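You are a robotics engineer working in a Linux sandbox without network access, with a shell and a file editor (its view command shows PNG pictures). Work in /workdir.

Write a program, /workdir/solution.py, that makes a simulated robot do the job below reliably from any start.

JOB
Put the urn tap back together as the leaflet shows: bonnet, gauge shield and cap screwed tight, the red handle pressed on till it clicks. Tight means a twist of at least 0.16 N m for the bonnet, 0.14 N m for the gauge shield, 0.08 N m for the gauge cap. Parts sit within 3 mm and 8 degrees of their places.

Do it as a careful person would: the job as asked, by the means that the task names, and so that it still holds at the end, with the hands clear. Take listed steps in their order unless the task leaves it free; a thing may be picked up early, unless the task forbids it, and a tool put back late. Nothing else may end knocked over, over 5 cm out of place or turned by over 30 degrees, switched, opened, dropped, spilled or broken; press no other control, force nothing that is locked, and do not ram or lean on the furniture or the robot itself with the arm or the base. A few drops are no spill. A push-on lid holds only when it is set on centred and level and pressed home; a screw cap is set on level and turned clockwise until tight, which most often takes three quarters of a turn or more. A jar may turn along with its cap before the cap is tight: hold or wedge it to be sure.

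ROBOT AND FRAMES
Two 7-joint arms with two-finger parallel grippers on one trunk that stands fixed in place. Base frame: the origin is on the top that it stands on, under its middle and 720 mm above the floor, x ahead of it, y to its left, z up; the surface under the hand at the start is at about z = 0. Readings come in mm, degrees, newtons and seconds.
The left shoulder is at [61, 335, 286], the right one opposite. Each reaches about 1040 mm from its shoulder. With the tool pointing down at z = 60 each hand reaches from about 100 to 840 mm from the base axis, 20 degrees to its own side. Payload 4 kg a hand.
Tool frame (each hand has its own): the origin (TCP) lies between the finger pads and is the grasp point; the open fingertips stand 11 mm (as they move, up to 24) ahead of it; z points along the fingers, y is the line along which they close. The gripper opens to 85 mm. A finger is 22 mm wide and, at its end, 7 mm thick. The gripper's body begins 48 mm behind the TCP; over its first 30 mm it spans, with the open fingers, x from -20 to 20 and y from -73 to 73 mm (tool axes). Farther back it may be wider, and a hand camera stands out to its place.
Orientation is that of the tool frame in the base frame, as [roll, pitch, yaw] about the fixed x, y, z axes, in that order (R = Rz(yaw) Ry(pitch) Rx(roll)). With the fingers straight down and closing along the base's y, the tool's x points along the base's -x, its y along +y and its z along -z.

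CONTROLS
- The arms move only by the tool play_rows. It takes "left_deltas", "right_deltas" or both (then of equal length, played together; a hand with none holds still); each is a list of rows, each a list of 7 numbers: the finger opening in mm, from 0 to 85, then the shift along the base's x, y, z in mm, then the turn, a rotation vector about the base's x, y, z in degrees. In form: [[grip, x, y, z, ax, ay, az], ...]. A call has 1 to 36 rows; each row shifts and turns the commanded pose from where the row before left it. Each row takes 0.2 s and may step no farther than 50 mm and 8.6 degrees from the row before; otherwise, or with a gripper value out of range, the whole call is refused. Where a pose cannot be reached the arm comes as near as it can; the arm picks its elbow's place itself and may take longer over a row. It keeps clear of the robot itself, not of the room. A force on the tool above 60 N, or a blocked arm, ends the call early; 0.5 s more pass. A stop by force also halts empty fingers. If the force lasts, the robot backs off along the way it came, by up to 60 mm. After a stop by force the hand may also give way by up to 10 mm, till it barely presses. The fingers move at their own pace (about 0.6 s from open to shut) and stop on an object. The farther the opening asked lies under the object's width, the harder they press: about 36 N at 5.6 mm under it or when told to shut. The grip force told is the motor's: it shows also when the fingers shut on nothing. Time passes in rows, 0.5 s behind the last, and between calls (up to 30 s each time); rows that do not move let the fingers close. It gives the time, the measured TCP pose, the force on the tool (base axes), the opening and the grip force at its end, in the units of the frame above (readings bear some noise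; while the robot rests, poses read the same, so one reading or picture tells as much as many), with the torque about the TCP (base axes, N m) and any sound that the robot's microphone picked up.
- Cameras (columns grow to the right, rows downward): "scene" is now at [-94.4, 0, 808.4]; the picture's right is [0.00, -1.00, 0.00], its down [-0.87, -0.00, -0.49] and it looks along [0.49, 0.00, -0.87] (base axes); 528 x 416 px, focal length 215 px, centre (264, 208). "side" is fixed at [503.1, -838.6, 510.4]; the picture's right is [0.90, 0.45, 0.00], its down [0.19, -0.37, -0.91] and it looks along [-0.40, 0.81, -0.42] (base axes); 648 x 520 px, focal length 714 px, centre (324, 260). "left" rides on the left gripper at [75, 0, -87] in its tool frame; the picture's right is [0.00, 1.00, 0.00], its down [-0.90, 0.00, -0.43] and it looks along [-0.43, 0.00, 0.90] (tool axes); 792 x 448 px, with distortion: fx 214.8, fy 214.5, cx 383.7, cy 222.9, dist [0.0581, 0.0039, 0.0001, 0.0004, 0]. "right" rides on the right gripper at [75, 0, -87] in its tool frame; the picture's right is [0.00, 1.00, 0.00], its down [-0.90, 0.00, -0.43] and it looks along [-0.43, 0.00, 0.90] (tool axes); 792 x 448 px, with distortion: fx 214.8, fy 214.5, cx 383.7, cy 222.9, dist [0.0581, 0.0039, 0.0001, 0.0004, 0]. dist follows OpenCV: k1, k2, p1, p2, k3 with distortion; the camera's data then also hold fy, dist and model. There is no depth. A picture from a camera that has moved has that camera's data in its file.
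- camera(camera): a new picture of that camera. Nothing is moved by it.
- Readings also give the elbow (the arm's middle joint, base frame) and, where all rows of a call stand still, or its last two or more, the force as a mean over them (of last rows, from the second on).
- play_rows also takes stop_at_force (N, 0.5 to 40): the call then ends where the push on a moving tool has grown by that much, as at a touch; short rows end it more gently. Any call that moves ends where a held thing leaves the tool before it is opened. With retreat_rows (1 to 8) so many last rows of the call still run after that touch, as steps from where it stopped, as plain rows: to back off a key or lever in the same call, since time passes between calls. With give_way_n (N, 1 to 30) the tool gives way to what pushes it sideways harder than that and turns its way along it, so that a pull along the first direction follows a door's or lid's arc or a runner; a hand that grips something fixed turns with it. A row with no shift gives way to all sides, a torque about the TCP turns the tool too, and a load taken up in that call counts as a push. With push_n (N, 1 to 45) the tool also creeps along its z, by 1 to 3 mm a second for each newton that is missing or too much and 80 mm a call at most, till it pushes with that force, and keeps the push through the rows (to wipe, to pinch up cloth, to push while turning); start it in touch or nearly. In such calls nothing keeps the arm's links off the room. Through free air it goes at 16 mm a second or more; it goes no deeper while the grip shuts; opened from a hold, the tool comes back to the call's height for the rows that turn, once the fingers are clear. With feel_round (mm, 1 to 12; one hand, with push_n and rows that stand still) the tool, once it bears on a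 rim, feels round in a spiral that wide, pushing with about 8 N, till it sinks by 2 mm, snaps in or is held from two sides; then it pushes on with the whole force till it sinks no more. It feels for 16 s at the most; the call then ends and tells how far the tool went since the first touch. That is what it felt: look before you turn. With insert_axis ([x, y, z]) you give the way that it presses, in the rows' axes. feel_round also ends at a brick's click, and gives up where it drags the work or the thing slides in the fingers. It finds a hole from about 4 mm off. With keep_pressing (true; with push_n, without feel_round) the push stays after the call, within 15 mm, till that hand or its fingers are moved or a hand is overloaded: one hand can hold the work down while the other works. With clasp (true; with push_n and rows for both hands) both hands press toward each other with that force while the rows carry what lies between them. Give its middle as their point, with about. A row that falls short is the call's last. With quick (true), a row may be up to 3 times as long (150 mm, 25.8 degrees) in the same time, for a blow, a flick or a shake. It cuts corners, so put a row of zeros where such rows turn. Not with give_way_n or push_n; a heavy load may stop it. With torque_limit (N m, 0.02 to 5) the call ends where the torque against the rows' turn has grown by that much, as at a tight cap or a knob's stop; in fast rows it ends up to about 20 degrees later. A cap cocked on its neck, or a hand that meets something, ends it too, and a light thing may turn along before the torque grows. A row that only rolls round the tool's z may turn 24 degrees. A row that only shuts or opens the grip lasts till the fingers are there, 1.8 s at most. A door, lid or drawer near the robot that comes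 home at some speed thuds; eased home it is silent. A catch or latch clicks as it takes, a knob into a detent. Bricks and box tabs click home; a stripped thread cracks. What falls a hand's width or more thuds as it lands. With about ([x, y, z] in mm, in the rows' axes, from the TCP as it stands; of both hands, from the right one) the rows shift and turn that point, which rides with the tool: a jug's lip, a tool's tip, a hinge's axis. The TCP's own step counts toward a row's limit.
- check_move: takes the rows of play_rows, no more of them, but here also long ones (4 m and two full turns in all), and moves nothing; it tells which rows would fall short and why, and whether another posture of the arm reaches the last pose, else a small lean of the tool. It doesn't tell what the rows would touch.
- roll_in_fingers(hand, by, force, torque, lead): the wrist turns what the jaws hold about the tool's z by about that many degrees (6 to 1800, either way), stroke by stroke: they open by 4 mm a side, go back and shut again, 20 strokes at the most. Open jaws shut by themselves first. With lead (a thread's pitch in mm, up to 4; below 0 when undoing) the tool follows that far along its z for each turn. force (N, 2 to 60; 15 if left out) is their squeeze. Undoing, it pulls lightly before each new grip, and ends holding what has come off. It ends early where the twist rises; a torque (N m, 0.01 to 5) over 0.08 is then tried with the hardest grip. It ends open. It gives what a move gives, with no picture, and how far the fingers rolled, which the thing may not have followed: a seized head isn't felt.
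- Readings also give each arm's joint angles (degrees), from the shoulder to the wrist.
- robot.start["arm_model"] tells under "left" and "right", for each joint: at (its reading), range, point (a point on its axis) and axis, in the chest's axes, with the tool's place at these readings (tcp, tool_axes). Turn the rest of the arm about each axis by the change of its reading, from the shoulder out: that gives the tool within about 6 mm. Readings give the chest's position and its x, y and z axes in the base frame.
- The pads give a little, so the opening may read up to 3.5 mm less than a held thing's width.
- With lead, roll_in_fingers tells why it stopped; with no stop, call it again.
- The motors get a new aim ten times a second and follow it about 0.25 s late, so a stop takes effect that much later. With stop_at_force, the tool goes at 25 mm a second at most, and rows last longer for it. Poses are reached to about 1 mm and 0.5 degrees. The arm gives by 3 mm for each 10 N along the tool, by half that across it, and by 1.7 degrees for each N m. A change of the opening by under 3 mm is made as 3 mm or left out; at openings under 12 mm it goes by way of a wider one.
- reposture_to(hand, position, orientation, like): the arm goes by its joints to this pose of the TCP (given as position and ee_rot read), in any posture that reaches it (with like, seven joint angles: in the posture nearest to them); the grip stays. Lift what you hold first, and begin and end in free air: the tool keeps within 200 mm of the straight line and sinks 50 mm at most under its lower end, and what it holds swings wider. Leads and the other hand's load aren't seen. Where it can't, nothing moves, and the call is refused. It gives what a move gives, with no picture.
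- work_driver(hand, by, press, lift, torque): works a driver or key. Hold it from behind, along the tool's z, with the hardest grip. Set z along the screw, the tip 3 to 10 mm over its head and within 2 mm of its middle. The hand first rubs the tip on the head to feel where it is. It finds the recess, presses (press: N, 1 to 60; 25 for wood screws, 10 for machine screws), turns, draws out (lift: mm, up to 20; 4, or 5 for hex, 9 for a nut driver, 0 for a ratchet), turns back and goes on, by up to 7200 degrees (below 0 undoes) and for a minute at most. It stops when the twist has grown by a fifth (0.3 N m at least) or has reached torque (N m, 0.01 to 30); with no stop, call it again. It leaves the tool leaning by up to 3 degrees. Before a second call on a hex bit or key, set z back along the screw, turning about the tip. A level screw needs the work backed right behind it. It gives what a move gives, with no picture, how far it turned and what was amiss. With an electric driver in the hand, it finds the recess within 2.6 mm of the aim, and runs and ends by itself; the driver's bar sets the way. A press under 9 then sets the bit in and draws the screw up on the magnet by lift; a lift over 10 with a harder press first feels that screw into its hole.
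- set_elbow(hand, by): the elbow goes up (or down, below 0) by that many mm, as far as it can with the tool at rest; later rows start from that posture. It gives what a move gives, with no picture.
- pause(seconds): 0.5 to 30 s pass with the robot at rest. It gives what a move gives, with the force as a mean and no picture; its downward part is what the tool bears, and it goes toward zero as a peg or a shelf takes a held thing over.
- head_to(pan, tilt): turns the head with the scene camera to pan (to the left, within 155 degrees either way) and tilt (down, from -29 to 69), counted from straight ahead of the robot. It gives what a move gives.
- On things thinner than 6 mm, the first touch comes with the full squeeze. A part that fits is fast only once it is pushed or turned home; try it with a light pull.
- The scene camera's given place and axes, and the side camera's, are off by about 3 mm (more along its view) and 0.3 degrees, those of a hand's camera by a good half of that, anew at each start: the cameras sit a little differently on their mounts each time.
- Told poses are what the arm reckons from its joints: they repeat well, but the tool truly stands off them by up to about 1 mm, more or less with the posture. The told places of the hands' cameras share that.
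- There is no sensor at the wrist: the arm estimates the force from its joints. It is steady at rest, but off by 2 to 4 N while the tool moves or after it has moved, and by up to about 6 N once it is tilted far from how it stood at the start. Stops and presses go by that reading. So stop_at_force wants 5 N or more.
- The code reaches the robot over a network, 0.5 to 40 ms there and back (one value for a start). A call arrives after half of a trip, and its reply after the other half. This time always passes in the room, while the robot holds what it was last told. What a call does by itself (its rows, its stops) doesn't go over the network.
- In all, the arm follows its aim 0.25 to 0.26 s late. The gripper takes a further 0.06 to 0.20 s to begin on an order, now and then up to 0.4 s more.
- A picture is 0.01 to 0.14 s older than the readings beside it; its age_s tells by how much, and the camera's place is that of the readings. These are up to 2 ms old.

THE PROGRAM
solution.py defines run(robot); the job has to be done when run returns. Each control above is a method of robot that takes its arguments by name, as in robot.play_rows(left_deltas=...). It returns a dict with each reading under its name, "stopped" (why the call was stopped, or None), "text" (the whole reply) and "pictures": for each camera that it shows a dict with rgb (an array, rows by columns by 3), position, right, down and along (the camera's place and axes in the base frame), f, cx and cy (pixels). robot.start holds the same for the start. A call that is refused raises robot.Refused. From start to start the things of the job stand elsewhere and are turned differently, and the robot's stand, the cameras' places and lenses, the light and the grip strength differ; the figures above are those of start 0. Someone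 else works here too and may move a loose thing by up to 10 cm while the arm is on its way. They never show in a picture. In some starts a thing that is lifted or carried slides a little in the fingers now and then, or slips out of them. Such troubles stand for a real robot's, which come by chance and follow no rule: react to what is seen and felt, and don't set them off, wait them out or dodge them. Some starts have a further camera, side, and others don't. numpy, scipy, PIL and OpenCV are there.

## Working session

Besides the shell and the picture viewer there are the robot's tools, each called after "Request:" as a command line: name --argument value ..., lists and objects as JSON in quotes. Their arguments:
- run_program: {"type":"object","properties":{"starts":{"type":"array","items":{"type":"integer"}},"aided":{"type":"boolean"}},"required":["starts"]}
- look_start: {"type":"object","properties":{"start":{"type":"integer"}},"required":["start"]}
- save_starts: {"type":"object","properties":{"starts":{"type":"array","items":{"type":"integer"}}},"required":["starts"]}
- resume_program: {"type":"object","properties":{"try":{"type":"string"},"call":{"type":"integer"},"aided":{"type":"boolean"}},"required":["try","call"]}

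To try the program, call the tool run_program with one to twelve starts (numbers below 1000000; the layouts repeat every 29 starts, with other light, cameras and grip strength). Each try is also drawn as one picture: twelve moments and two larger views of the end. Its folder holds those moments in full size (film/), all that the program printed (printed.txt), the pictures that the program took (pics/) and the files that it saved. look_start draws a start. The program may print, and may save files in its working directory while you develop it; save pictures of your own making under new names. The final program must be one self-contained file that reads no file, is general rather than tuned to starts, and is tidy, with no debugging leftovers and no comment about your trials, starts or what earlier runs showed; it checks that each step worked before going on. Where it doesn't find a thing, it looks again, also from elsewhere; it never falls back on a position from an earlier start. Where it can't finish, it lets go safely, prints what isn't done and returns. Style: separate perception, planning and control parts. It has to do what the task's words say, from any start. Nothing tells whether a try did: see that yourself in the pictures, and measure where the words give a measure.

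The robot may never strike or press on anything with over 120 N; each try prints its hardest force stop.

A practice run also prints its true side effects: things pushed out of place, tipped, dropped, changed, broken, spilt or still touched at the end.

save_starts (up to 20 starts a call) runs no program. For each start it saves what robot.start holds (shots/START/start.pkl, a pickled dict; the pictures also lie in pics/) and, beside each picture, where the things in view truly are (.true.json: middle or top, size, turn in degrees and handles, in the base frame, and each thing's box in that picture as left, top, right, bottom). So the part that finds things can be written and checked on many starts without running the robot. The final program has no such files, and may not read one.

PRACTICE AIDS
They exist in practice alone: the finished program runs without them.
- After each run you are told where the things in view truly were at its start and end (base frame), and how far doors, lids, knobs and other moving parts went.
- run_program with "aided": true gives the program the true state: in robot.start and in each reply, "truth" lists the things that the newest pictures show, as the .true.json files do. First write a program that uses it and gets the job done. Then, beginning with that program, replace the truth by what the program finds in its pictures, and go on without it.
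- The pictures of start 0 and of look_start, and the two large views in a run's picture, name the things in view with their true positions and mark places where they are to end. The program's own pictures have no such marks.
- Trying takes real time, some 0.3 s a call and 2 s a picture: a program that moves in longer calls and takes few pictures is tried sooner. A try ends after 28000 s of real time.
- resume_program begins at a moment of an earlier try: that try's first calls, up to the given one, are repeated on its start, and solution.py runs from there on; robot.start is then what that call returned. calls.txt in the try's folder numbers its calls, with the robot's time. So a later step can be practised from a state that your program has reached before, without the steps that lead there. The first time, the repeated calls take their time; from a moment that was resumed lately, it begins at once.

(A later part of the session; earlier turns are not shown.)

Request:
run_program --starts '[4,24,16,17,18,19,20,21,22,23,26,27]' --aided true

```text
start 4: the program ran to its end; ended at 1428 s after 748 calls; force stops 0; side effects: none; picture: runs/043_start4/film.png
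truly, at the start (base frame, mm): seat cup middle [154.0, -350.0, 11.0], turned -117.0 degrees; valve stem middle [140.0, 186.0, 26.0], turned 105.0 degrees; valve spring middle [330.0, -289.0, 8.0], turned 108.0 degrees; gauge seal middle [147.0, -197.0, 4.0], turned -110.0 degrees; sight tube middle [239.0, 111.0, 54.0], turned -77.0 degrees; bonnet middle [228.0, 294.0, 21.0], turned 49.0 degrees; tap handle middle [335.0, 226.0, 9.0], turned -40.0 degrees; gauge shield middle [181.0, 39.0, 14.0], turned 87.0 degrees; gauge cap middle [125.0, -86.0, 8.0], turned 122.0 degrees; leaflet middle [453.0, -59.0, 133.0], turned -91.0 degrees; spacer bush middle [336.0, -403.0, 8.0], turned -91.0 degrees; thrust washer middle [335.0, -468.0, 3.0], turned -91.0 degrees; wash jet middle [268.0, -410.0, 17.0], turned -91.0 degrees; wash jet middle [267.0, -454.0, 17.0], turned -91.0 degrees; wash jet middle [223.0, -409.0, 17.0], turned -91.0 degrees; wash jet middle [222.0, -453.0, 17.0], turned -91.0 degrees
truly, at the end (base frame, mm): seat cup middle [230.0, -11.0, 69.0], turned 129.0 degrees; valve stem middle [230.0, -11.0, 92.0], turned 102.0 degrees; valve spring middle [231.0, -11.0, 92.0], turned -178.0 degrees; gauge seal middle [229.0, -80.0, 70.0], turned -86.0 degrees; sight tube middle [229.0, -79.0, 124.0], turned -93.0 degrees; bonnet middle [230.0, -11.0, 85.0], turned 34.0 degrees; tap handle middle [230.0, -11.0, 132.0], turned 89.0 degrees; gauge shield middle [229.0, -79.0, 130.0], turned 119.0 degrees; gauge cap middle [229.0, -79.0, 180.0], turned 152.0 degrees; leaflet middle [506.0, -710.0, 133.0], turned -91.0 degrees; wash arm middle [280.0, -707.0, 13.0], turned -91.0 degrees; rinse arm middle [352.0, -708.0, 10.0], turned -91.0 degrees; folded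 blue t-shirt middle [160.0, 542.0, 31.0], turned -89.0 degrees; folded blue t-shirt middle [161.0, 534.0, 10.0], turned -92.0 degrees; wash jet middle [267.0, -454.0, 17.0], turned -91.0 degrees; thrust washer middle [335.0, -468.0, 3.0], turned -91.0 degrees
gauge shield: a pose is out of reach
gauge shield: it does not go in
calls 748 t 1428.2 cpu 96

start 24: the program ran to its end; ended at 1532 s after 884 calls; force stops 0; side effects: none; picture: runs/043_start24/film.png
truly, at the start (base frame, mm): seat cup middle [132.0, -18.0, 11.0], turned 145.0 degrees; valve stem middle [39.0, 246.0, 26.0], turned 163.0 degrees; valve spring middle [131.0, 40.0, 8.0], turned -137.0 degrees; gauge seal middle [66.0, -25.0, 4.0], turned -141.0 degrees; sight tube middle [191.0, 346.0, 54.0], turned -77.0 degrees; bonnet middle [-13.0, 210.0, 21.0], turned 166.0 degrees; tap handle middle [306.0, 489.0, 9.0], turned 15.0 degrees; gauge shield middle [-6.0, 434.0, 14.0], turned -93.0 degrees; gauge cap middle [197.0, -50.0, 8.0], turned 136.0 degrees; leaflet middle [383.0, 139.0, 133.0], turned -91.0 degrees; spacer bush middle [265.0, -191.0, 8.0], turned -91.0 degrees; wash jet middle [197.0, -198.0, 17.0], turned -91.0 degrees; thrust washer middle [264.0, -256.0, 3.0], turned -91.0 degrees; wash jet middle [152.0, -197.0, 17.0], turned -91.0 degrees; wash jet middle [196.0, -242.0, 17.0], turned -91.0 degrees; draining block middle [185.0, 370.0, 9.0], turned -77.0 degrees
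truly, at the end (base frame, mm): seat cup middle [159.0, 201.0, 69.0], turned 72.0 degrees; valve stem middle [159.0, 202.0, 92.0], turned 113.0 degrees; valve spring middle [159.0, 201.0, 92.0], turned -146.0 degrees; gauge seal middle [158.0, 132.0, 70.0], turned -42.0 degrees; sight tube middle [158.0, 133.0, 124.0], turned -153.0 degrees; bonnet middle [159.0, 201.0, 85.0], turned 120.0 degrees; tap handle middle [159.0, 201.0, 132.0], turned 89.0 degrees; gauge shield middle [159.0, 133.0, 130.0], turned -10.0 degrees; gauge cap middle [159.0, 133.0, 180.0], turned 151.0 degrees; leaflet middle [435.0, -498.0, 133.0], turned -91.0 degrees; clean-out stopper middle [190.0, -792.0, 17.0], turned -91.0 degrees; rinse arm middle [281.0, -496.0, 10.0], turned -91.0 degrees; nozzle block middle [145.0, -769.0, 8.0], turned -91.0 degrees; folded blue t-shirt middle [89.0, 754.0, 31.0], turned -89.0 degrees; wash arm middle [209.0, -495.0, 13.0], turned -91.0 degrees; folded blue t-shirt middle [90.0, 746.0, 10.0], turned -92.0 degrees
tap handle: it does not click
tap handle: it does not click
calls 884 t 1532.3 cpu 132

start 16: the program ran to its end; ended at 1107 s after 615 calls; force stops 0; side effects: none; picture: runs/043_start16/film.png
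truly, at the start (base frame, mm): seat cup middle [183.0, -184.0, 11.0], turned 89.0 degrees; valve stem middle [125.0, 64.0, 26.0], turned -142.0 degrees; valve spring middle [153.0, -124.0, 8.0], turned -86.0 degrees; gauge seal middle [246.0, 130.0, 4.0], turned 135.0 degrees; sight tube middle [316.0, 149.0, 54.0], turned -79.0 degrees; bonnet middle [368.0, 301.0, 21.0], turned 81.0 degrees; tap handle middle [190.0, 293.0, 9.0], turned 72.0 degrees; gauge shield middle [104.0, 175.0, 14.0], turned -144.0 degrees; gauge cap middle [157.0, -254.0, 8.0], turned -60.0 degrees; leaflet middle [489.0, -26.0, 133.0], turned -90.0 degrees; draining block middle [311.0, 173.0, 9.0], turned -79.0 degrees; spacer bush middle [371.0, -367.0, 8.0], turned -91.0 degrees; wash jet middle [303.0, -375.0, 17.0], turned -91.0 degrees; wash jet middle [258.0, -374.0, 17.0], turned -91.0 degrees; wash jet middle [302.0, -419.0, 17.0], turned -91.0 degrees; thrust washer middle [370.0, -432.0, 3.0], turned -91.0 degrees
truly, at the end (base frame, mm): seat cup middle [265.0, 23.0, 69.0], turned 118.0 degrees; valve stem middle [265.0, 24.0, 92.0], turned -158.0 degrees; valve spring middle [266.0, 23.0, 92.0], turned -73.0 degrees; gauge seal middle [265.0, -43.0, 70.0], turned 137.0 degrees; sight tube middle [264.0, -44.0, 124.0], turned -80.0 degrees; bonnet middle [266.0, 24.0, 85.0], turned 6.0 degrees; tap handle middle [265.0, 24.0, 132.0], turned -91.0 degrees; gauge shield middle [265.0, -44.0, 130.0], turned 32.0 degrees; gauge cap middle [265.0, -44.0, 180.0], turned 17.0 degrees; wash arm middle [315.0, -672.0, 13.0], turned -91.0 degrees; folded blue t-shirt middle [195.0, 578.0, 31.0], turned -89.0 degrees; rinse arm middle [387.0, -673.0, 10.0], turned -91.0 degrees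; leaflet middle [541.0, -674.0, 133.0], turned -91.0 degrees; folded blue t-shirt middle [196.0, 569.0, 10.0], turned -92.0 degrees; wash jet middle [302.0, -419.0, 17.0], turned -91.0 degrees; wash jet middle [257.0, -418.0, 17.0], turned -91.0 degrees
calls 615 t 1107.3 cpu 76

start 17: the program ran to its end; ended at 1082 s after 563 calls; force stops 0; side effects: none; picture: runs/043_start17/film.png
truly, at the start (base frame, mm): seat cup middle [164.0, -121.0, 11.0], turned 14.0 degrees; valve stem middle [185.0, 280.0, 26.0], turned 79.0 degrees; valve spring middle [185.0, 19.0, 8.0], turned 138.0 degrees; gauge seal middle [158.0, -9.0, 4.0], turned -3.0 degrees; sight tube middle [321.0, 188.0, 54.0], turned -70.0 degrees; bonnet middle [91.0, -50.0, 21.0], turned 54.0 degrees; tap handle middle [250.0, 139.0, 9.0], turned -43.0 degrees; gauge shield middle [96.0, 154.0, 14.0], turned -84.0 degrees; gauge cap middle [163.0, -217.0, 8.0], turned -1.0 degrees; leaflet middle [490.0, -25.0, 133.0], turned -91.0 degrees; draining block middle [313.0, 211.0, 9.0], turned -70.0 degrees; spacer bush middle [371.0, -367.0, 8.0], turned -91.0 degrees; wash jet middle [303.0, -375.0, 17.0], turned -91.0 degrees; wash jet middle [258.0, -374.0, 17.0], turned -91.0 degrees; wash jet middle [302.0, -419.0, 17.0], turned -91.0 degrees; thrust washer middle [370.0, -432.0, 3.0], turned -91.0 degrees
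truly, at the end (base frame, mm): seat cup middle [265.0, 24.0, 69.0], turned 60.0 degrees; valve stem middle [265.0, 23.0, 92.0], turned 66.0 degrees; valve spring middle [266.0, 23.0, 92.0], turned 153.0 degrees; gauge seal middle [265.0, -44.0, 70.0], turned 30.0 degrees; sight tube middle [265.0, -45.0, 124.0], turned -71.0 degrees; bonnet middle [266.0, 24.0, 85.0], turned -75.0 degrees; tap handle middle [265.0, 23.0, 132.0], turned -90.0 degrees; gauge shield middle [265.0, -44.0, 130.0], turned 47.0 degrees; gauge cap middle [265.0, -44.0, 180.0], turned 1.0 degrees; wash arm middle [315.0, -672.0, 13.0], turned -91.0 degrees; folded blue t-shirt middle [195.0, 578.0, 31.0], turned -89.0 degrees; rinse arm middle [387.0, -673.0, 10.0], turned -91.0 degrees; leaflet middle [541.0, -674.0, 133.0], turned -91.0 degrees; folded blue t-shirt middle [196.0, 569.0, 10.0], turned -92.0 degrees; wash jet middle [302.0, -419.0, 17.0], turned -91.0 degrees; wash jet middle [257.0, -418.0, 17.0], turned -91.0 degrees
calls 563 t 1082.1 cpu 72

start 18: the program ran to its end; ended at 1406 s after 787 calls; force stops 0; side effects: none; picture: runs/043_start18/film.png
truly, at the start (base frame, mm): seat cup middle [222.0, -151.0, 11.0], turned -53.0 degrees; valve stem middle [350.0, 339.0, 26.0], turned 122.0 degrees; valve spring middle [135.0, -169.0, 8.0], turned 122.0 degrees; gauge seal middle [188.0, -196.0, 4.0], turned -52.0 degrees; sight tube middle [299.0, 203.0, 54.0], turned -89.0 degrees; bonnet middle [173.0, 102.0, 21.0], turned 49.0 degrees; tap handle middle [218.0, 152.0, 9.0], turned -102.0 degrees; gauge shield middle [211.0, 320.0, 14.0], turned -36.0 degrees; gauge cap middle [292.0, -239.0, 8.0], turned 96.0 degrees; leaflet middle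 [453.0, 12.0, 133.0], turned -91.0 degrees; spacer bush middle [336.0, -332.0, 8.0], turned -91.0 degrees; wash jet middle [267.0, -339.0, 17.0], turned -91.0 degrees; wash jet middle [267.0, -383.0, 17.0], turned -91.0 degrees; wash jet middle [222.0, -339.0, 17.0], turned -91.0 degrees; thrust washer middle [335.0, -397.0, 3.0], turned -91.0 degrees; wash jet middle [222.0, -383.0, 17.0], turned -91.0 degrees
truly, at the end (base frame, mm): seat cup middle [229.0, 59.0, 69.0], turned -23.0 degrees; valve stem middle [230.0, 60.0, 92.0], turned 104.0 degrees; valve spring middle [231.0, 60.0, 92.0], turned 120.0 degrees; gauge seal middle [229.0, -9.0, 70.0], turned 85.0 degrees; sight tube middle [230.0, -9.0, 124.0], turned -89.0 degrees; bonnet middle [230.0, 59.0, 85.0], turned 108.0 degrees; tap handle middle [230.0, 60.0, 132.0], turned 89.0 degrees; gauge shield middle [229.0, -9.0, 130.0], turned -103.0 degrees; gauge cap middle [229.0, -9.0, 180.0], turned 142.0 degrees; leaflet middle [506.0, -639.0, 133.0], turned -91.0 degrees; wash arm middle [280.0, -636.0, 13.0], turned -91.0 degrees; rinse arm middle [352.0, -637.0, 10.0], turned -91.0 degrees; folded blue t-shirt middle [160.0, 613.0, 31.0], turned -89.0 degrees; folded blue t-shirt middle [161.0, 604.0, 10.0], turned -92.0 degrees; clean-out stopper middle [260.0, -933.0, 17.0], turned -91.0 degrees; nozzle block middle [216.0, -911.0, 8.0], turned -91.0 degrees
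valve stem: it has slid in the fingers
gauge seal: it has slipped out of the fingers
gauge shield: it has slipped out of the fingers
gauge shield: the fingers did not close on it
gauge cap: reposture_to was refused: it found no way there; nothing moved
gauge cap: reposture_to was refused: it found no way there; nothing moved
calls 787 t 1406.0 cpu 110

start 19: the program ran to its end; ended at 1418 s after 916 calls; force stops 0; side effects: none; picture: runs/043_start19/film.png
truly, at the start (base frame, mm): seat cup middle [308.0, -330.0, 11.0], turned -153.0 degrees; valve stem middle [182.0, 215.0, 26.0], turned 91.0 degrees; valve spring middle [77.0, -143.0, 8.0], turned -152.0 degrees; gauge seal middle [105.0, -83.0, 4.0], turned 121.0 degrees; sight tube middle [292.0, 118.0, 54.0], turned -91.0 degrees; bonnet middle [105.0, 201.0, 21.0], turned -174.0 degrees; tap handle middle [288.0, 259.0, 9.0], turned -58.0 degrees; gauge shield middle [124.0, 2.0, 14.0], turned 43.0 degrees; gauge cap middle [182.0, -180.0, 8.0], turned 78.0 degrees; leaflet middle [451.0, -65.0, 133.0], turned -93.0 degrees; spacer bush middle [336.0, -403.0, 8.0], turned -91.0 degrees; wash jet middle [268.0, -410.0, 17.0], turned -91.0 degrees; thrust washer middle [335.0, -468.0, 3.0], turned -91.0 degrees; wash jet middle [267.0, -454.0, 17.0], turned -91.0 degrees; wash jet middle [223.0, -409.0, 17.0], turned -91.0 degrees; wash jet middle [222.0, -453.0, 17.0], turned -91.0 degrees
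truly, at the end (base frame, mm): seat cup middle [230.0, -12.0, 69.0], turned -143.0 degrees; valve stem middle [230.0, -11.0, 92.0], turned 72.0 degrees; valve spring middle [230.0, -11.0, 92.0], turned -124.0 degrees; gauge seal middle [229.0, -80.0, 70.0], turned -176.0 degrees; sight tube middle [229.0, -79.0, 124.0], turned -106.0 degrees; bonnet middle [230.0, -11.0, 85.0], turned -158.0 degrees; tap handle middle [230.0, -11.0, 132.0], turned 89.0 degrees; gauge shield middle [229.0, -79.0, 130.0], turned 12.0 degrees; gauge cap middle [229.0, -79.0, 180.0], turned 124.0 degrees; leaflet middle [506.0, -710.0, 133.0], turned -91.0 degrees; wash arm middle [280.0, -707.0, 13.0], turned -91.0 degrees; rinse arm middle [352.0, -708.0, 10.0], turned -91.0 degrees; folded blue t-shirt middle [160.0, 542.0, 31.0], turned -89.0 degrees; folded blue t-shirt middle [161.0, 534.0, 10.0], turned -92.0 degrees; wash jet middle [267.0, -454.0, 17.0], turned -91.0 degrees; thrust washer middle [335.0, -468.0, 3.0], turned -91.0 degrees
seat cup: the fingers did not close on it
seat cup: a pose is out of reach
seat cup: a pose is out of reach
seat cup: a pose is out of reach
sight tube: it has slipped out of the fingers
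calls 916 t 1417.8 cpu 104

start 20: the program ran to its end; ended at 1702 s after 1009 calls; force stops 0; side effects: arm rinse was pushed out of place; picture: runs/043_start20/film.png
truly, at the start (base frame, mm): seat cup middle [172.0, -94.0, 11.0], turned -126.0 degrees; valve stem middle [191.0, 313.0, 26.0], turned -45.0 degrees; valve spring middle [181.0, -186.0, 8.0], turned -108.0 degrees; gauge seal middle [118.0, -61.0, 4.0], turned -25.0 degrees; sight tube middle [267.0, 113.0, 54.0], turned -107.0 degrees; bonnet middle [395.0, 291.0, 21.0], turned -23.0 degrees; tap handle middle [346.0, 202.0, 9.0], turned 96.0 degrees; gauge shield middle [126.0, 180.0, 14.0], turned 159.0 degrees; gauge cap middle [103.0, -127.0, 8.0], turned 14.0 degrees; leaflet middle [480.0, -44.0, 133.0], turned -90.0 degrees; draining block middle [274.0, 137.0, 9.0], turned -107.0 degrees; spacer bush middle [371.0, -367.0, 8.0], turned -91.0 degrees; wash jet middle [303.0, -375.0, 17.0], turned -91.0 degrees; thrust washer middle [370.0, -432.0, 3.0], turned -91.0 degrees; wash jet middle [302.0, -419.0, 17.0], turned -91.0 degrees; wash jet middle [258.0, -374.0, 17.0], turned -91.0 degrees
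truly, at the end (base frame, mm): seat cup middle [266.0, 24.0, 69.0], turned -160.0 degrees; valve stem middle [266.0, 23.0, 92.0], turned -58.0 degrees; valve spring middle [266.0, 23.0, 92.0], turned -97.0 degrees; gauge seal middle [265.0, -44.0, 70.0], turned 29.0 degrees; sight tube middle [264.0, -45.0, 124.0], turned -107.0 degrees; bonnet middle [266.0, 24.0, 85.0], turned -72.0 degrees; tap handle middle [266.0, 23.0, 132.0], turned -91.0 degrees; gauge shield middle [265.0, -44.0, 130.0], turned 165.0 degrees; gauge cap middle [265.0, -44.0, 180.0], turned 90.0 degrees; wash arm middle [315.0, -672.0, 13.0], turned -91.0 degrees; folded blue t-shirt middle [195.0, 578.0, 31.0], turned -89.0 degrees; leaflet middle [541.0, -674.0, 133.0], turned -91.0 degrees; folded blue t-shirt middle [196.0, 569.0, 10.0], turned -92.0 degrees; wash jet middle [302.0, -419.0, 17.0], turned -91.0 degrees; wash jet middle [257.0, -418.0, 17.0], turned -91.0 degrees; wash jet middle [212.0, -417.0, 17.0], turned -91.0 degrees
valve stem: it has slipped out of the fingers
gauge shield: it has slipped out of the fingers
gauge shield: no hand can get at it
gauge shield: it could not be got into a good grip
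gauge shield: it has slipped out of the fingers
gauge shield: it has slipped out of the fingers
calls 1009 t 1702.1 cpu 158

start 21: the program ran to its end; ended at 1233 s after 792 calls; force stops 0; side effects: none; picture: runs/043_start21/film.png
truly, at the start (base frame, mm): seat cup middle [126.0, 103.0, 11.0], turned 56.0 degrees; valve stem middle [95.0, 149.0, 26.0], turned -137.0 degrees; valve spring middle [212.0, -227.0, 8.0], turned -175.0 degrees; gauge seal middle [89.0, -128.0, 4.0], turned -31.0 degrees; sight tube middle [292.0, 118.0, 54.0], turned -91.0 degrees; bonnet middle [167.0, 175.0, 21.0], turned -121.0 degrees; tap handle middle [370.0, 238.0, 9.0], turned -138.0 degrees; gauge shield middle [116.0, 27.0, 14.0], turned 138.0 degrees; gauge cap middle [102.0, -30.0, 8.0], turned 136.0 degrees; leaflet middle [442.0, -70.0, 133.0], turned -93.0 degrees; draining block middle [292.0, 143.0, 9.0], turned -91.0 degrees
truly, at the end (base frame, mm): seat cup middle [230.0, -11.0, 69.0], turned 25.0 degrees; valve stem middle [230.0, -11.0, 92.0], turned -165.0 degrees; valve spring middle [230.0, -11.0, 92.0], turned -161.0 degrees; gauge seal middle [89.0, -128.0, 4.0], turned -31.0 degrees; sight tube middle [292.0, 118.0, 54.0], turned -91.0 degrees; bonnet middle [230.0, -11.0, 85.0], turned -136.0 degrees; tap handle middle [200.0, 101.0, 25.0], turned -121.0 degrees; gauge shield middle [116.0, 27.0, 14.0], turned 138.0 degrees; gauge cap middle [102.0, -30.0, 8.0], turned 136.0 degrees; leaflet middle [506.0, -710.0, 133.0], turned -91.0 degrees; wash arm middle [280.0, -707.0, 13.0], turned -91.0 degrees; rinse arm middle [352.0, -708.0, 10.0], turned -91.0 degrees; folded blue t-shirt middle [160.0, 542.0, 31.0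], turned -89.0 degrees; folded blue t-shirt middle [161.0, 534.0, 10.0], turned -92.0 degrees; wash jet middle [267.0, -454.0, 17.0], turned -91.0 degrees; thrust washer middle [335.0, -468.0, 3.0], turned -91.0 degrees
tap handle: a pose is out of reach
tap handle: it has slipped out of the fingers
tap handle: stopped in row 6 (left hand): the arm was blocked (forearm on something outside); the commanded pose is now the measured one
ARM PRESS 41 at call 455
tap handle: stopped in row 3 (left hand): the arm was blocked (forearm on something outside); the commanded pose is now the measured one
tap handle: stopped in row 2 (left hand): the arm was blocked (forearm on something outside); the commanded pose is now the measured one
ARM PRESS 55 at call 459
tap handle: stopped in row 2 (left hand): the arm was blocked (forearm on something outside); the commanded pose is now the measured one
tap handle: it does not click
tap handle: it does not click
tap handle: it does not click
tap handle: it has slid in the fingers
Not done: tap handle, gauge seal, sight tube, gauge shield, gauge cap
calls 792 t 1233.2 cpu 103

start 22: the program ran to its end; ended at 1348 s after 781 calls; force stops 0; side effects: none; picture: runs/043_start22/film.png
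truly, at the start (base frame, mm): seat cup middle [78.0, -44.0, 11.0], turned -104.0 degrees; valve stem middle [309.0, 268.0, 26.0], turned 2.0 degrees; valve spring middle [240.0, -172.0, 8.0], turned -8.0 degrees; gauge seal middle [106.0, -88.0, 4.0], turned -166.0 degrees; sight tube middle [127.0, 167.0, 54.0], turned -90.0 degrees; bonnet middle [65.0, -138.0, 21.0], turned 176.0 degrees; tap handle middle [105.0, 47.0, 9.0], turned 169.0 degrees; gauge shield middle [258.0, 332.0, 14.0], turned 159.0 degrees; gauge cap middle [157.0, -259.0, 8.0], turned -11.0 degrees; leaflet middle [453.0, 12.0, 133.0], turned -91.0 degrees; wash jet middle [267.0, -339.0, 17.0], turned -91.0 degrees; spacer bush middle [336.0, -332.0, 8.0], turned -91.0 degrees; wash jet middle [267.0, -383.0, 17.0], turned -91.0 degrees; wash jet middle [222.0, -339.0, 17.0], turned -91.0 degrees; thrust washer middle [335.0, -397.0, 3.0], turned -91.0 degrees; wash jet middle [222.0, -383.0, 17.0], turned -91.0 degrees
truly, at the end (base frame, mm): seat cup middle [230.0, 60.0, 69.0], turned -46.0 degrees; valve stem middle [230.0, 60.0, 92.0], turned -29.0 degrees; valve spring middle [231.0, 60.0, 92.0], turned -19.0 degrees; gauge seal middle [230.0, -9.0, 70.0], turned -121.0 degrees; sight tube middle [230.0, -9.0, 124.0], turned -91.0 degrees; bonnet middle [230.0, 59.0, 85.0], turned -124.0 degrees; tap handle middle [230.0, 60.0, 132.0], turned -89.0 degrees; gauge shield middle [229.0, -9.0, 130.0], turned 106.0 degrees; gauge cap middle [229.0, -9.0, 180.0], turned 80.0 degrees; leaflet middle [506.0, -639.0, 133.0], turned -91.0 degrees; wash arm middle [280.0, -636.0, 13.0], turned -91.0 degrees; rinse arm middle [352.0, -637.0, 10.0], turned -91.0 degrees; folded blue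 t-shirt middle [160.0, 613.0, 31.0], turned -89.0 degrees; folded blue t-shirt middle [161.0, 604.0, 10.0], turned -92.0 degrees; clean-out stopper middle [260.0, -933.0, 17.0], turned -91.0 degrees; nozzle block middle [216.0, -911.0, 8.0], turned -91.0 degrees
valve spring: it has slipped out of the fingers
calls 781 t 1347.7 cpu 113

start 23: the program ran to its end; ended at 1345 s after 750 calls; force stops 0; side effects: none; picture: runs/043_start23/film.png
truly, at the start (base frame, mm): seat cup middle [85.0, -194.0, 11.0], turned 152.0 degrees; valve stem middle [128.0, -37.0, 26.0], turned -127.0 degrees; valve spring middle [219.0, -217.0, 8.0], turned -5.0 degrees; gauge seal middle [195.0, -183.0, 4.0], turned 112.0 degrees; sight tube middle [260.0, 152.0, 54.0], turned -83.0 degrees; bonnet middle [120.0, -110.0, 21.0], turned -90.0 degrees; tap handle middle [57.0, 185.0, 9.0], turned -43.0 degrees; gauge shield middle [98.0, 89.0, 14.0], turned -69.0 degrees; gauge cap middle [271.0, -284.0, 8.0], turned -1.0 degrees; leaflet middle [453.0, -62.0, 133.0], turned -91.0 degrees; spacer bush middle [336.0, -403.0, 8.0], turned -91.0 degrees; thrust washer middle [335.0, -468.0, 3.0], turned -91.0 degrees; wash jet middle [267.0, -454.0, 17.0], turned -91.0 degrees; wash jet middle [268.0, -410.0, 17.0], turned -91.0 degrees; wash jet middle [222.0, -453.0, 17.0], turned -91.0 degrees; wash jet middle [223.0, -409.0, 17.0], turned -91.0 degrees
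truly, at the end (base frame, mm): seat cup middle [230.0, -11.0, 69.0], turned 133.0 degrees; valve stem middle [230.0, -11.0, 92.0], turned -142.0 degrees; valve spring middle [230.0, -10.0, 92.0], turned -11.0 degrees; gauge seal middle [230.0, -79.0, 70.0], turned 162.0 degrees; sight tube middle [230.0, -80.0, 124.0], turned -105.0 degrees; bonnet middle [230.0, -11.0, 85.0], turned -60.0 degrees; tap handle middle [230.0, -11.0, 132.0], turned 90.0 degrees; gauge shield middle [229.0, -79.0, 130.0], turned 44.0 degrees; gauge cap middle [229.0, -79.0, 180.0], turned 16.0 degrees; leaflet middle [506.0, -710.0, 133.0], turned -91.0 degrees; wash arm middle [280.0, -707.0, 13.0], turned -91.0 degrees; rinse arm middle [352.0, -708.0, 10.0], turned -91.0 degrees; folded blue t-shirt middle [160.0, 542.0, 31.0], turned -89.0 degrees; folded blue t-shirt middle [161.0, 534.0, 10.0], turned -92.0 degrees; wash jet middle [267.0, -454.0, 17.0], turned -91.0 degrees; thrust washer middle [335.0, -468.0, 3.0], turned -91.0 degrees
seat cup: it has slid in the fingers
gauge shield: it has slipped out of the fingers
gauge shield: the fingers did not close on it
calls 750 t 1345.1 cpu 100

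start 26: the program ran to its end; ended at 1411 s after 761 calls; force stops 0; side effects: none; picture: runs/043_start26/film.png
truly, at the start (base frame, mm): seat cup middle [200.0, -289.0, 11.0], turned -51.0 degrees; valve stem middle [226.0, 245.0, 26.0], turned 48.0 degrees; valve spring middle [99.0, -187.0, 8.0], turned 159.0 degrees; gauge seal middle [116.0, -145.0, 4.0], turned -73.0 degrees; sight tube middle [253.0, 94.0, 54.0], turned -107.0 degrees; bonnet middle [36.0, 190.0, 21.0], turned 87.0 degrees; tap handle middle [143.0, 209.0, 9.0], turned -166.0 degrees; gauge shield middle [121.0, 106.0, 14.0], turned 160.0 degrees; gauge cap middle [81.0, -239.0, 8.0], turned -174.0 degrees; leaflet middle [449.0, -87.0, 133.0], turned -87.0 degrees; wash jet middle [268.0, -410.0, 17.0], turned -91.0 degrees; spacer bush middle [336.0, -403.0, 8.0], turned -91.0 degrees; wash jet middle [223.0, -409.0, 17.0], turned -91.0 degrees; wash jet middle [267.0, -454.0, 17.0], turned -91.0 degrees; wash jet middle [222.0, -453.0, 17.0], turned -91.0 degrees; wash jet middle [178.0, -409.0, 17.0], turned -91.0 degrees
truly, at the end (base frame, mm): seat cup middle [231.0, -11.0, 69.0], turned -38.0 degrees; valve stem middle [231.0, -11.0, 92.0], turned 33.0 degrees; valve spring middle [230.0, -10.0, 92.0], turned 161.0 degrees; gauge seal middle [230.0, -79.0, 70.0], turned 0.0 degrees; sight tube middle [230.0, -79.0, 124.0], turned -122.0 degrees; bonnet middle [230.0, -11.0, 85.0], turned 13.0 degrees; tap handle middle [231.0, -11.0, 132.0], turned -90.0 degrees; gauge shield middle [229.0, -79.0, 130.0], turned -66.0 degrees; gauge cap middle [229.0, -79.0, 180.0], turned 82.0 degrees; leaflet middle [506.0, -710.0, 133.0], turned -91.0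 degrees; wash arm middle [280.0, -707.0, 13.0], turned -91.0 degrees; rinse arm middle [352.0, -708.0, 10.0], turned -91.0 degrees; folded blue t-shirt middle [160.0, 542.0, 31.0], turned -89.0 degrees; folded blue t-shirt middle [161.0, 534.0, 10.0], turned -92.0 degrees; wash jet middle [267.0, -454.0, 17.0], turned -91.0 degrees; thrust washer middle [335.0, -468.0, 3.0], turned -91.0 degrees
gauge seal: it does not sit in its place
gauge seal: it does not sit in its place
calls 761 t 1410.8 cpu 110

start 27: the program ran to its end; ended at 1911 s after 1267 calls; force stops 0; side effects: none; picture: runs/043_start27/film.png
truly, at the start (base frame, mm): seat cup middle [83.0, -217.0, 11.0], turned -13.0 degrees; valve stem middle [198.0, 184.0, 26.0], turned 14.0 degrees; valve spring middle [197.0, -146.0, 8.0], turned 160.0 degrees; gauge seal middle [100.0, 6.0, 4.0], turned -39.0 degrees; sight tube middle [241.0, 224.0, 54.0], turned -79.0 degrees; bonnet middle [146.0, -71.0, 21.0], turned 52.0 degrees; tap handle middle [34.0, 142.0, 9.0], turned 9.0 degrees; gauge shield middle [352.0, 313.0, 14.0], turned -47.0 degrees; gauge cap middle [147.0, 86.0, 8.0], turned -41.0 degrees; leaflet middle [453.0, 12.0, 133.0], turned -91.0 degrees; draining block middle [236.0, 248.0, 9.0], turned -79.0 degrees; spacer bush middle [336.0, -332.0, 8.0], turned -91.0 degrees; wash jet middle [267.0, -339.0, 17.0], turned -91.0 degrees; wash jet middle [222.0, -339.0, 17.0], turned -91.0 degrees; wash jet middle [267.0, -383.0, 17.0], turned -91.0 degrees; wash jet middle [177.0, -338.0, 17.0], turned -91.0 degrees
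truly, at the end (base frame, mm): seat cup middle [230.0, 59.0, 69.0], turned -78.0 degrees; valve stem middle [230.0, 59.0, 92.0], turned 1.0 degrees; valve spring middle [231.0, 58.0, 92.0], turned 171.0 degrees; gauge seal middle [100.0, 6.0, 4.0], turned -39.0 degrees; sight tube middle [241.0, 224.0, 54.0], turned -79.0 degrees; bonnet middle [230.0, 59.0, 85.0], turned 20.0 degrees; tap handle middle [230.0, 58.0, 133.0], turned -90.0 degrees; gauge shield middle [352.0, 313.0, 14.0], turned -47.0 degrees; gauge cap middle [147.0, 86.0, 8.0], turned -41.0 degrees; leaflet middle [506.0, -639.0, 133.0], turned -91.0 degrees; wash arm middle [280.0, -636.0, 13.0], turned -91.0 degrees; rinse arm middle [352.0, -637.0, 10.0], turned -91.0 degrees; folded blue t-shirt middle [160.0, 613.0, 31.0], turned -89.0 degrees; folded blue t-shirt middle [161.0, 604.0, 10.0], turned -92.0 degrees; clean-out stopper middle [260.0, -933.0, 17.0], turned -91.0 degrees; nozzle block middle [216.0, -911.0, 8.0], turned -91.0 degrees
valve stem: it has slid in the fingers
tap handle: it does not click
tap handle: it does not click
tap handle: it does not click
tap handle: it does not click
tap handle: it does not click
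tap handle: it does not click
tap handle: it does not click
tap handle: it does not click
tap handle: it does not click
tap handle: it does not click
Not done: tap handle, gauge seal, sight tube, gauge shield, gauge cap
calls 1267 t 1910.5 cpu 138
```

```bash
cd /workdir && cat tr.sh; sh tr.sh 043 27 200 | awk '/=================== handle/{c++} c>=1' | head -120
```

```text
#!/bin/sh
# tr.sh run start : events only
f=$(ls -d runs/$(printf %03d $1)_start${2:-*})/trace.txt
grep -E "TROUBLE|SIGHT|MATCH|>>|REFUSED|check_move|roll|stopped|thud|snap|push_n|SURVEY" $f | cut -c1-${3:-190}ls: cannot access 'runs/035_start27': No such file or directory
grep: /trace.txt: No such file or directory
```

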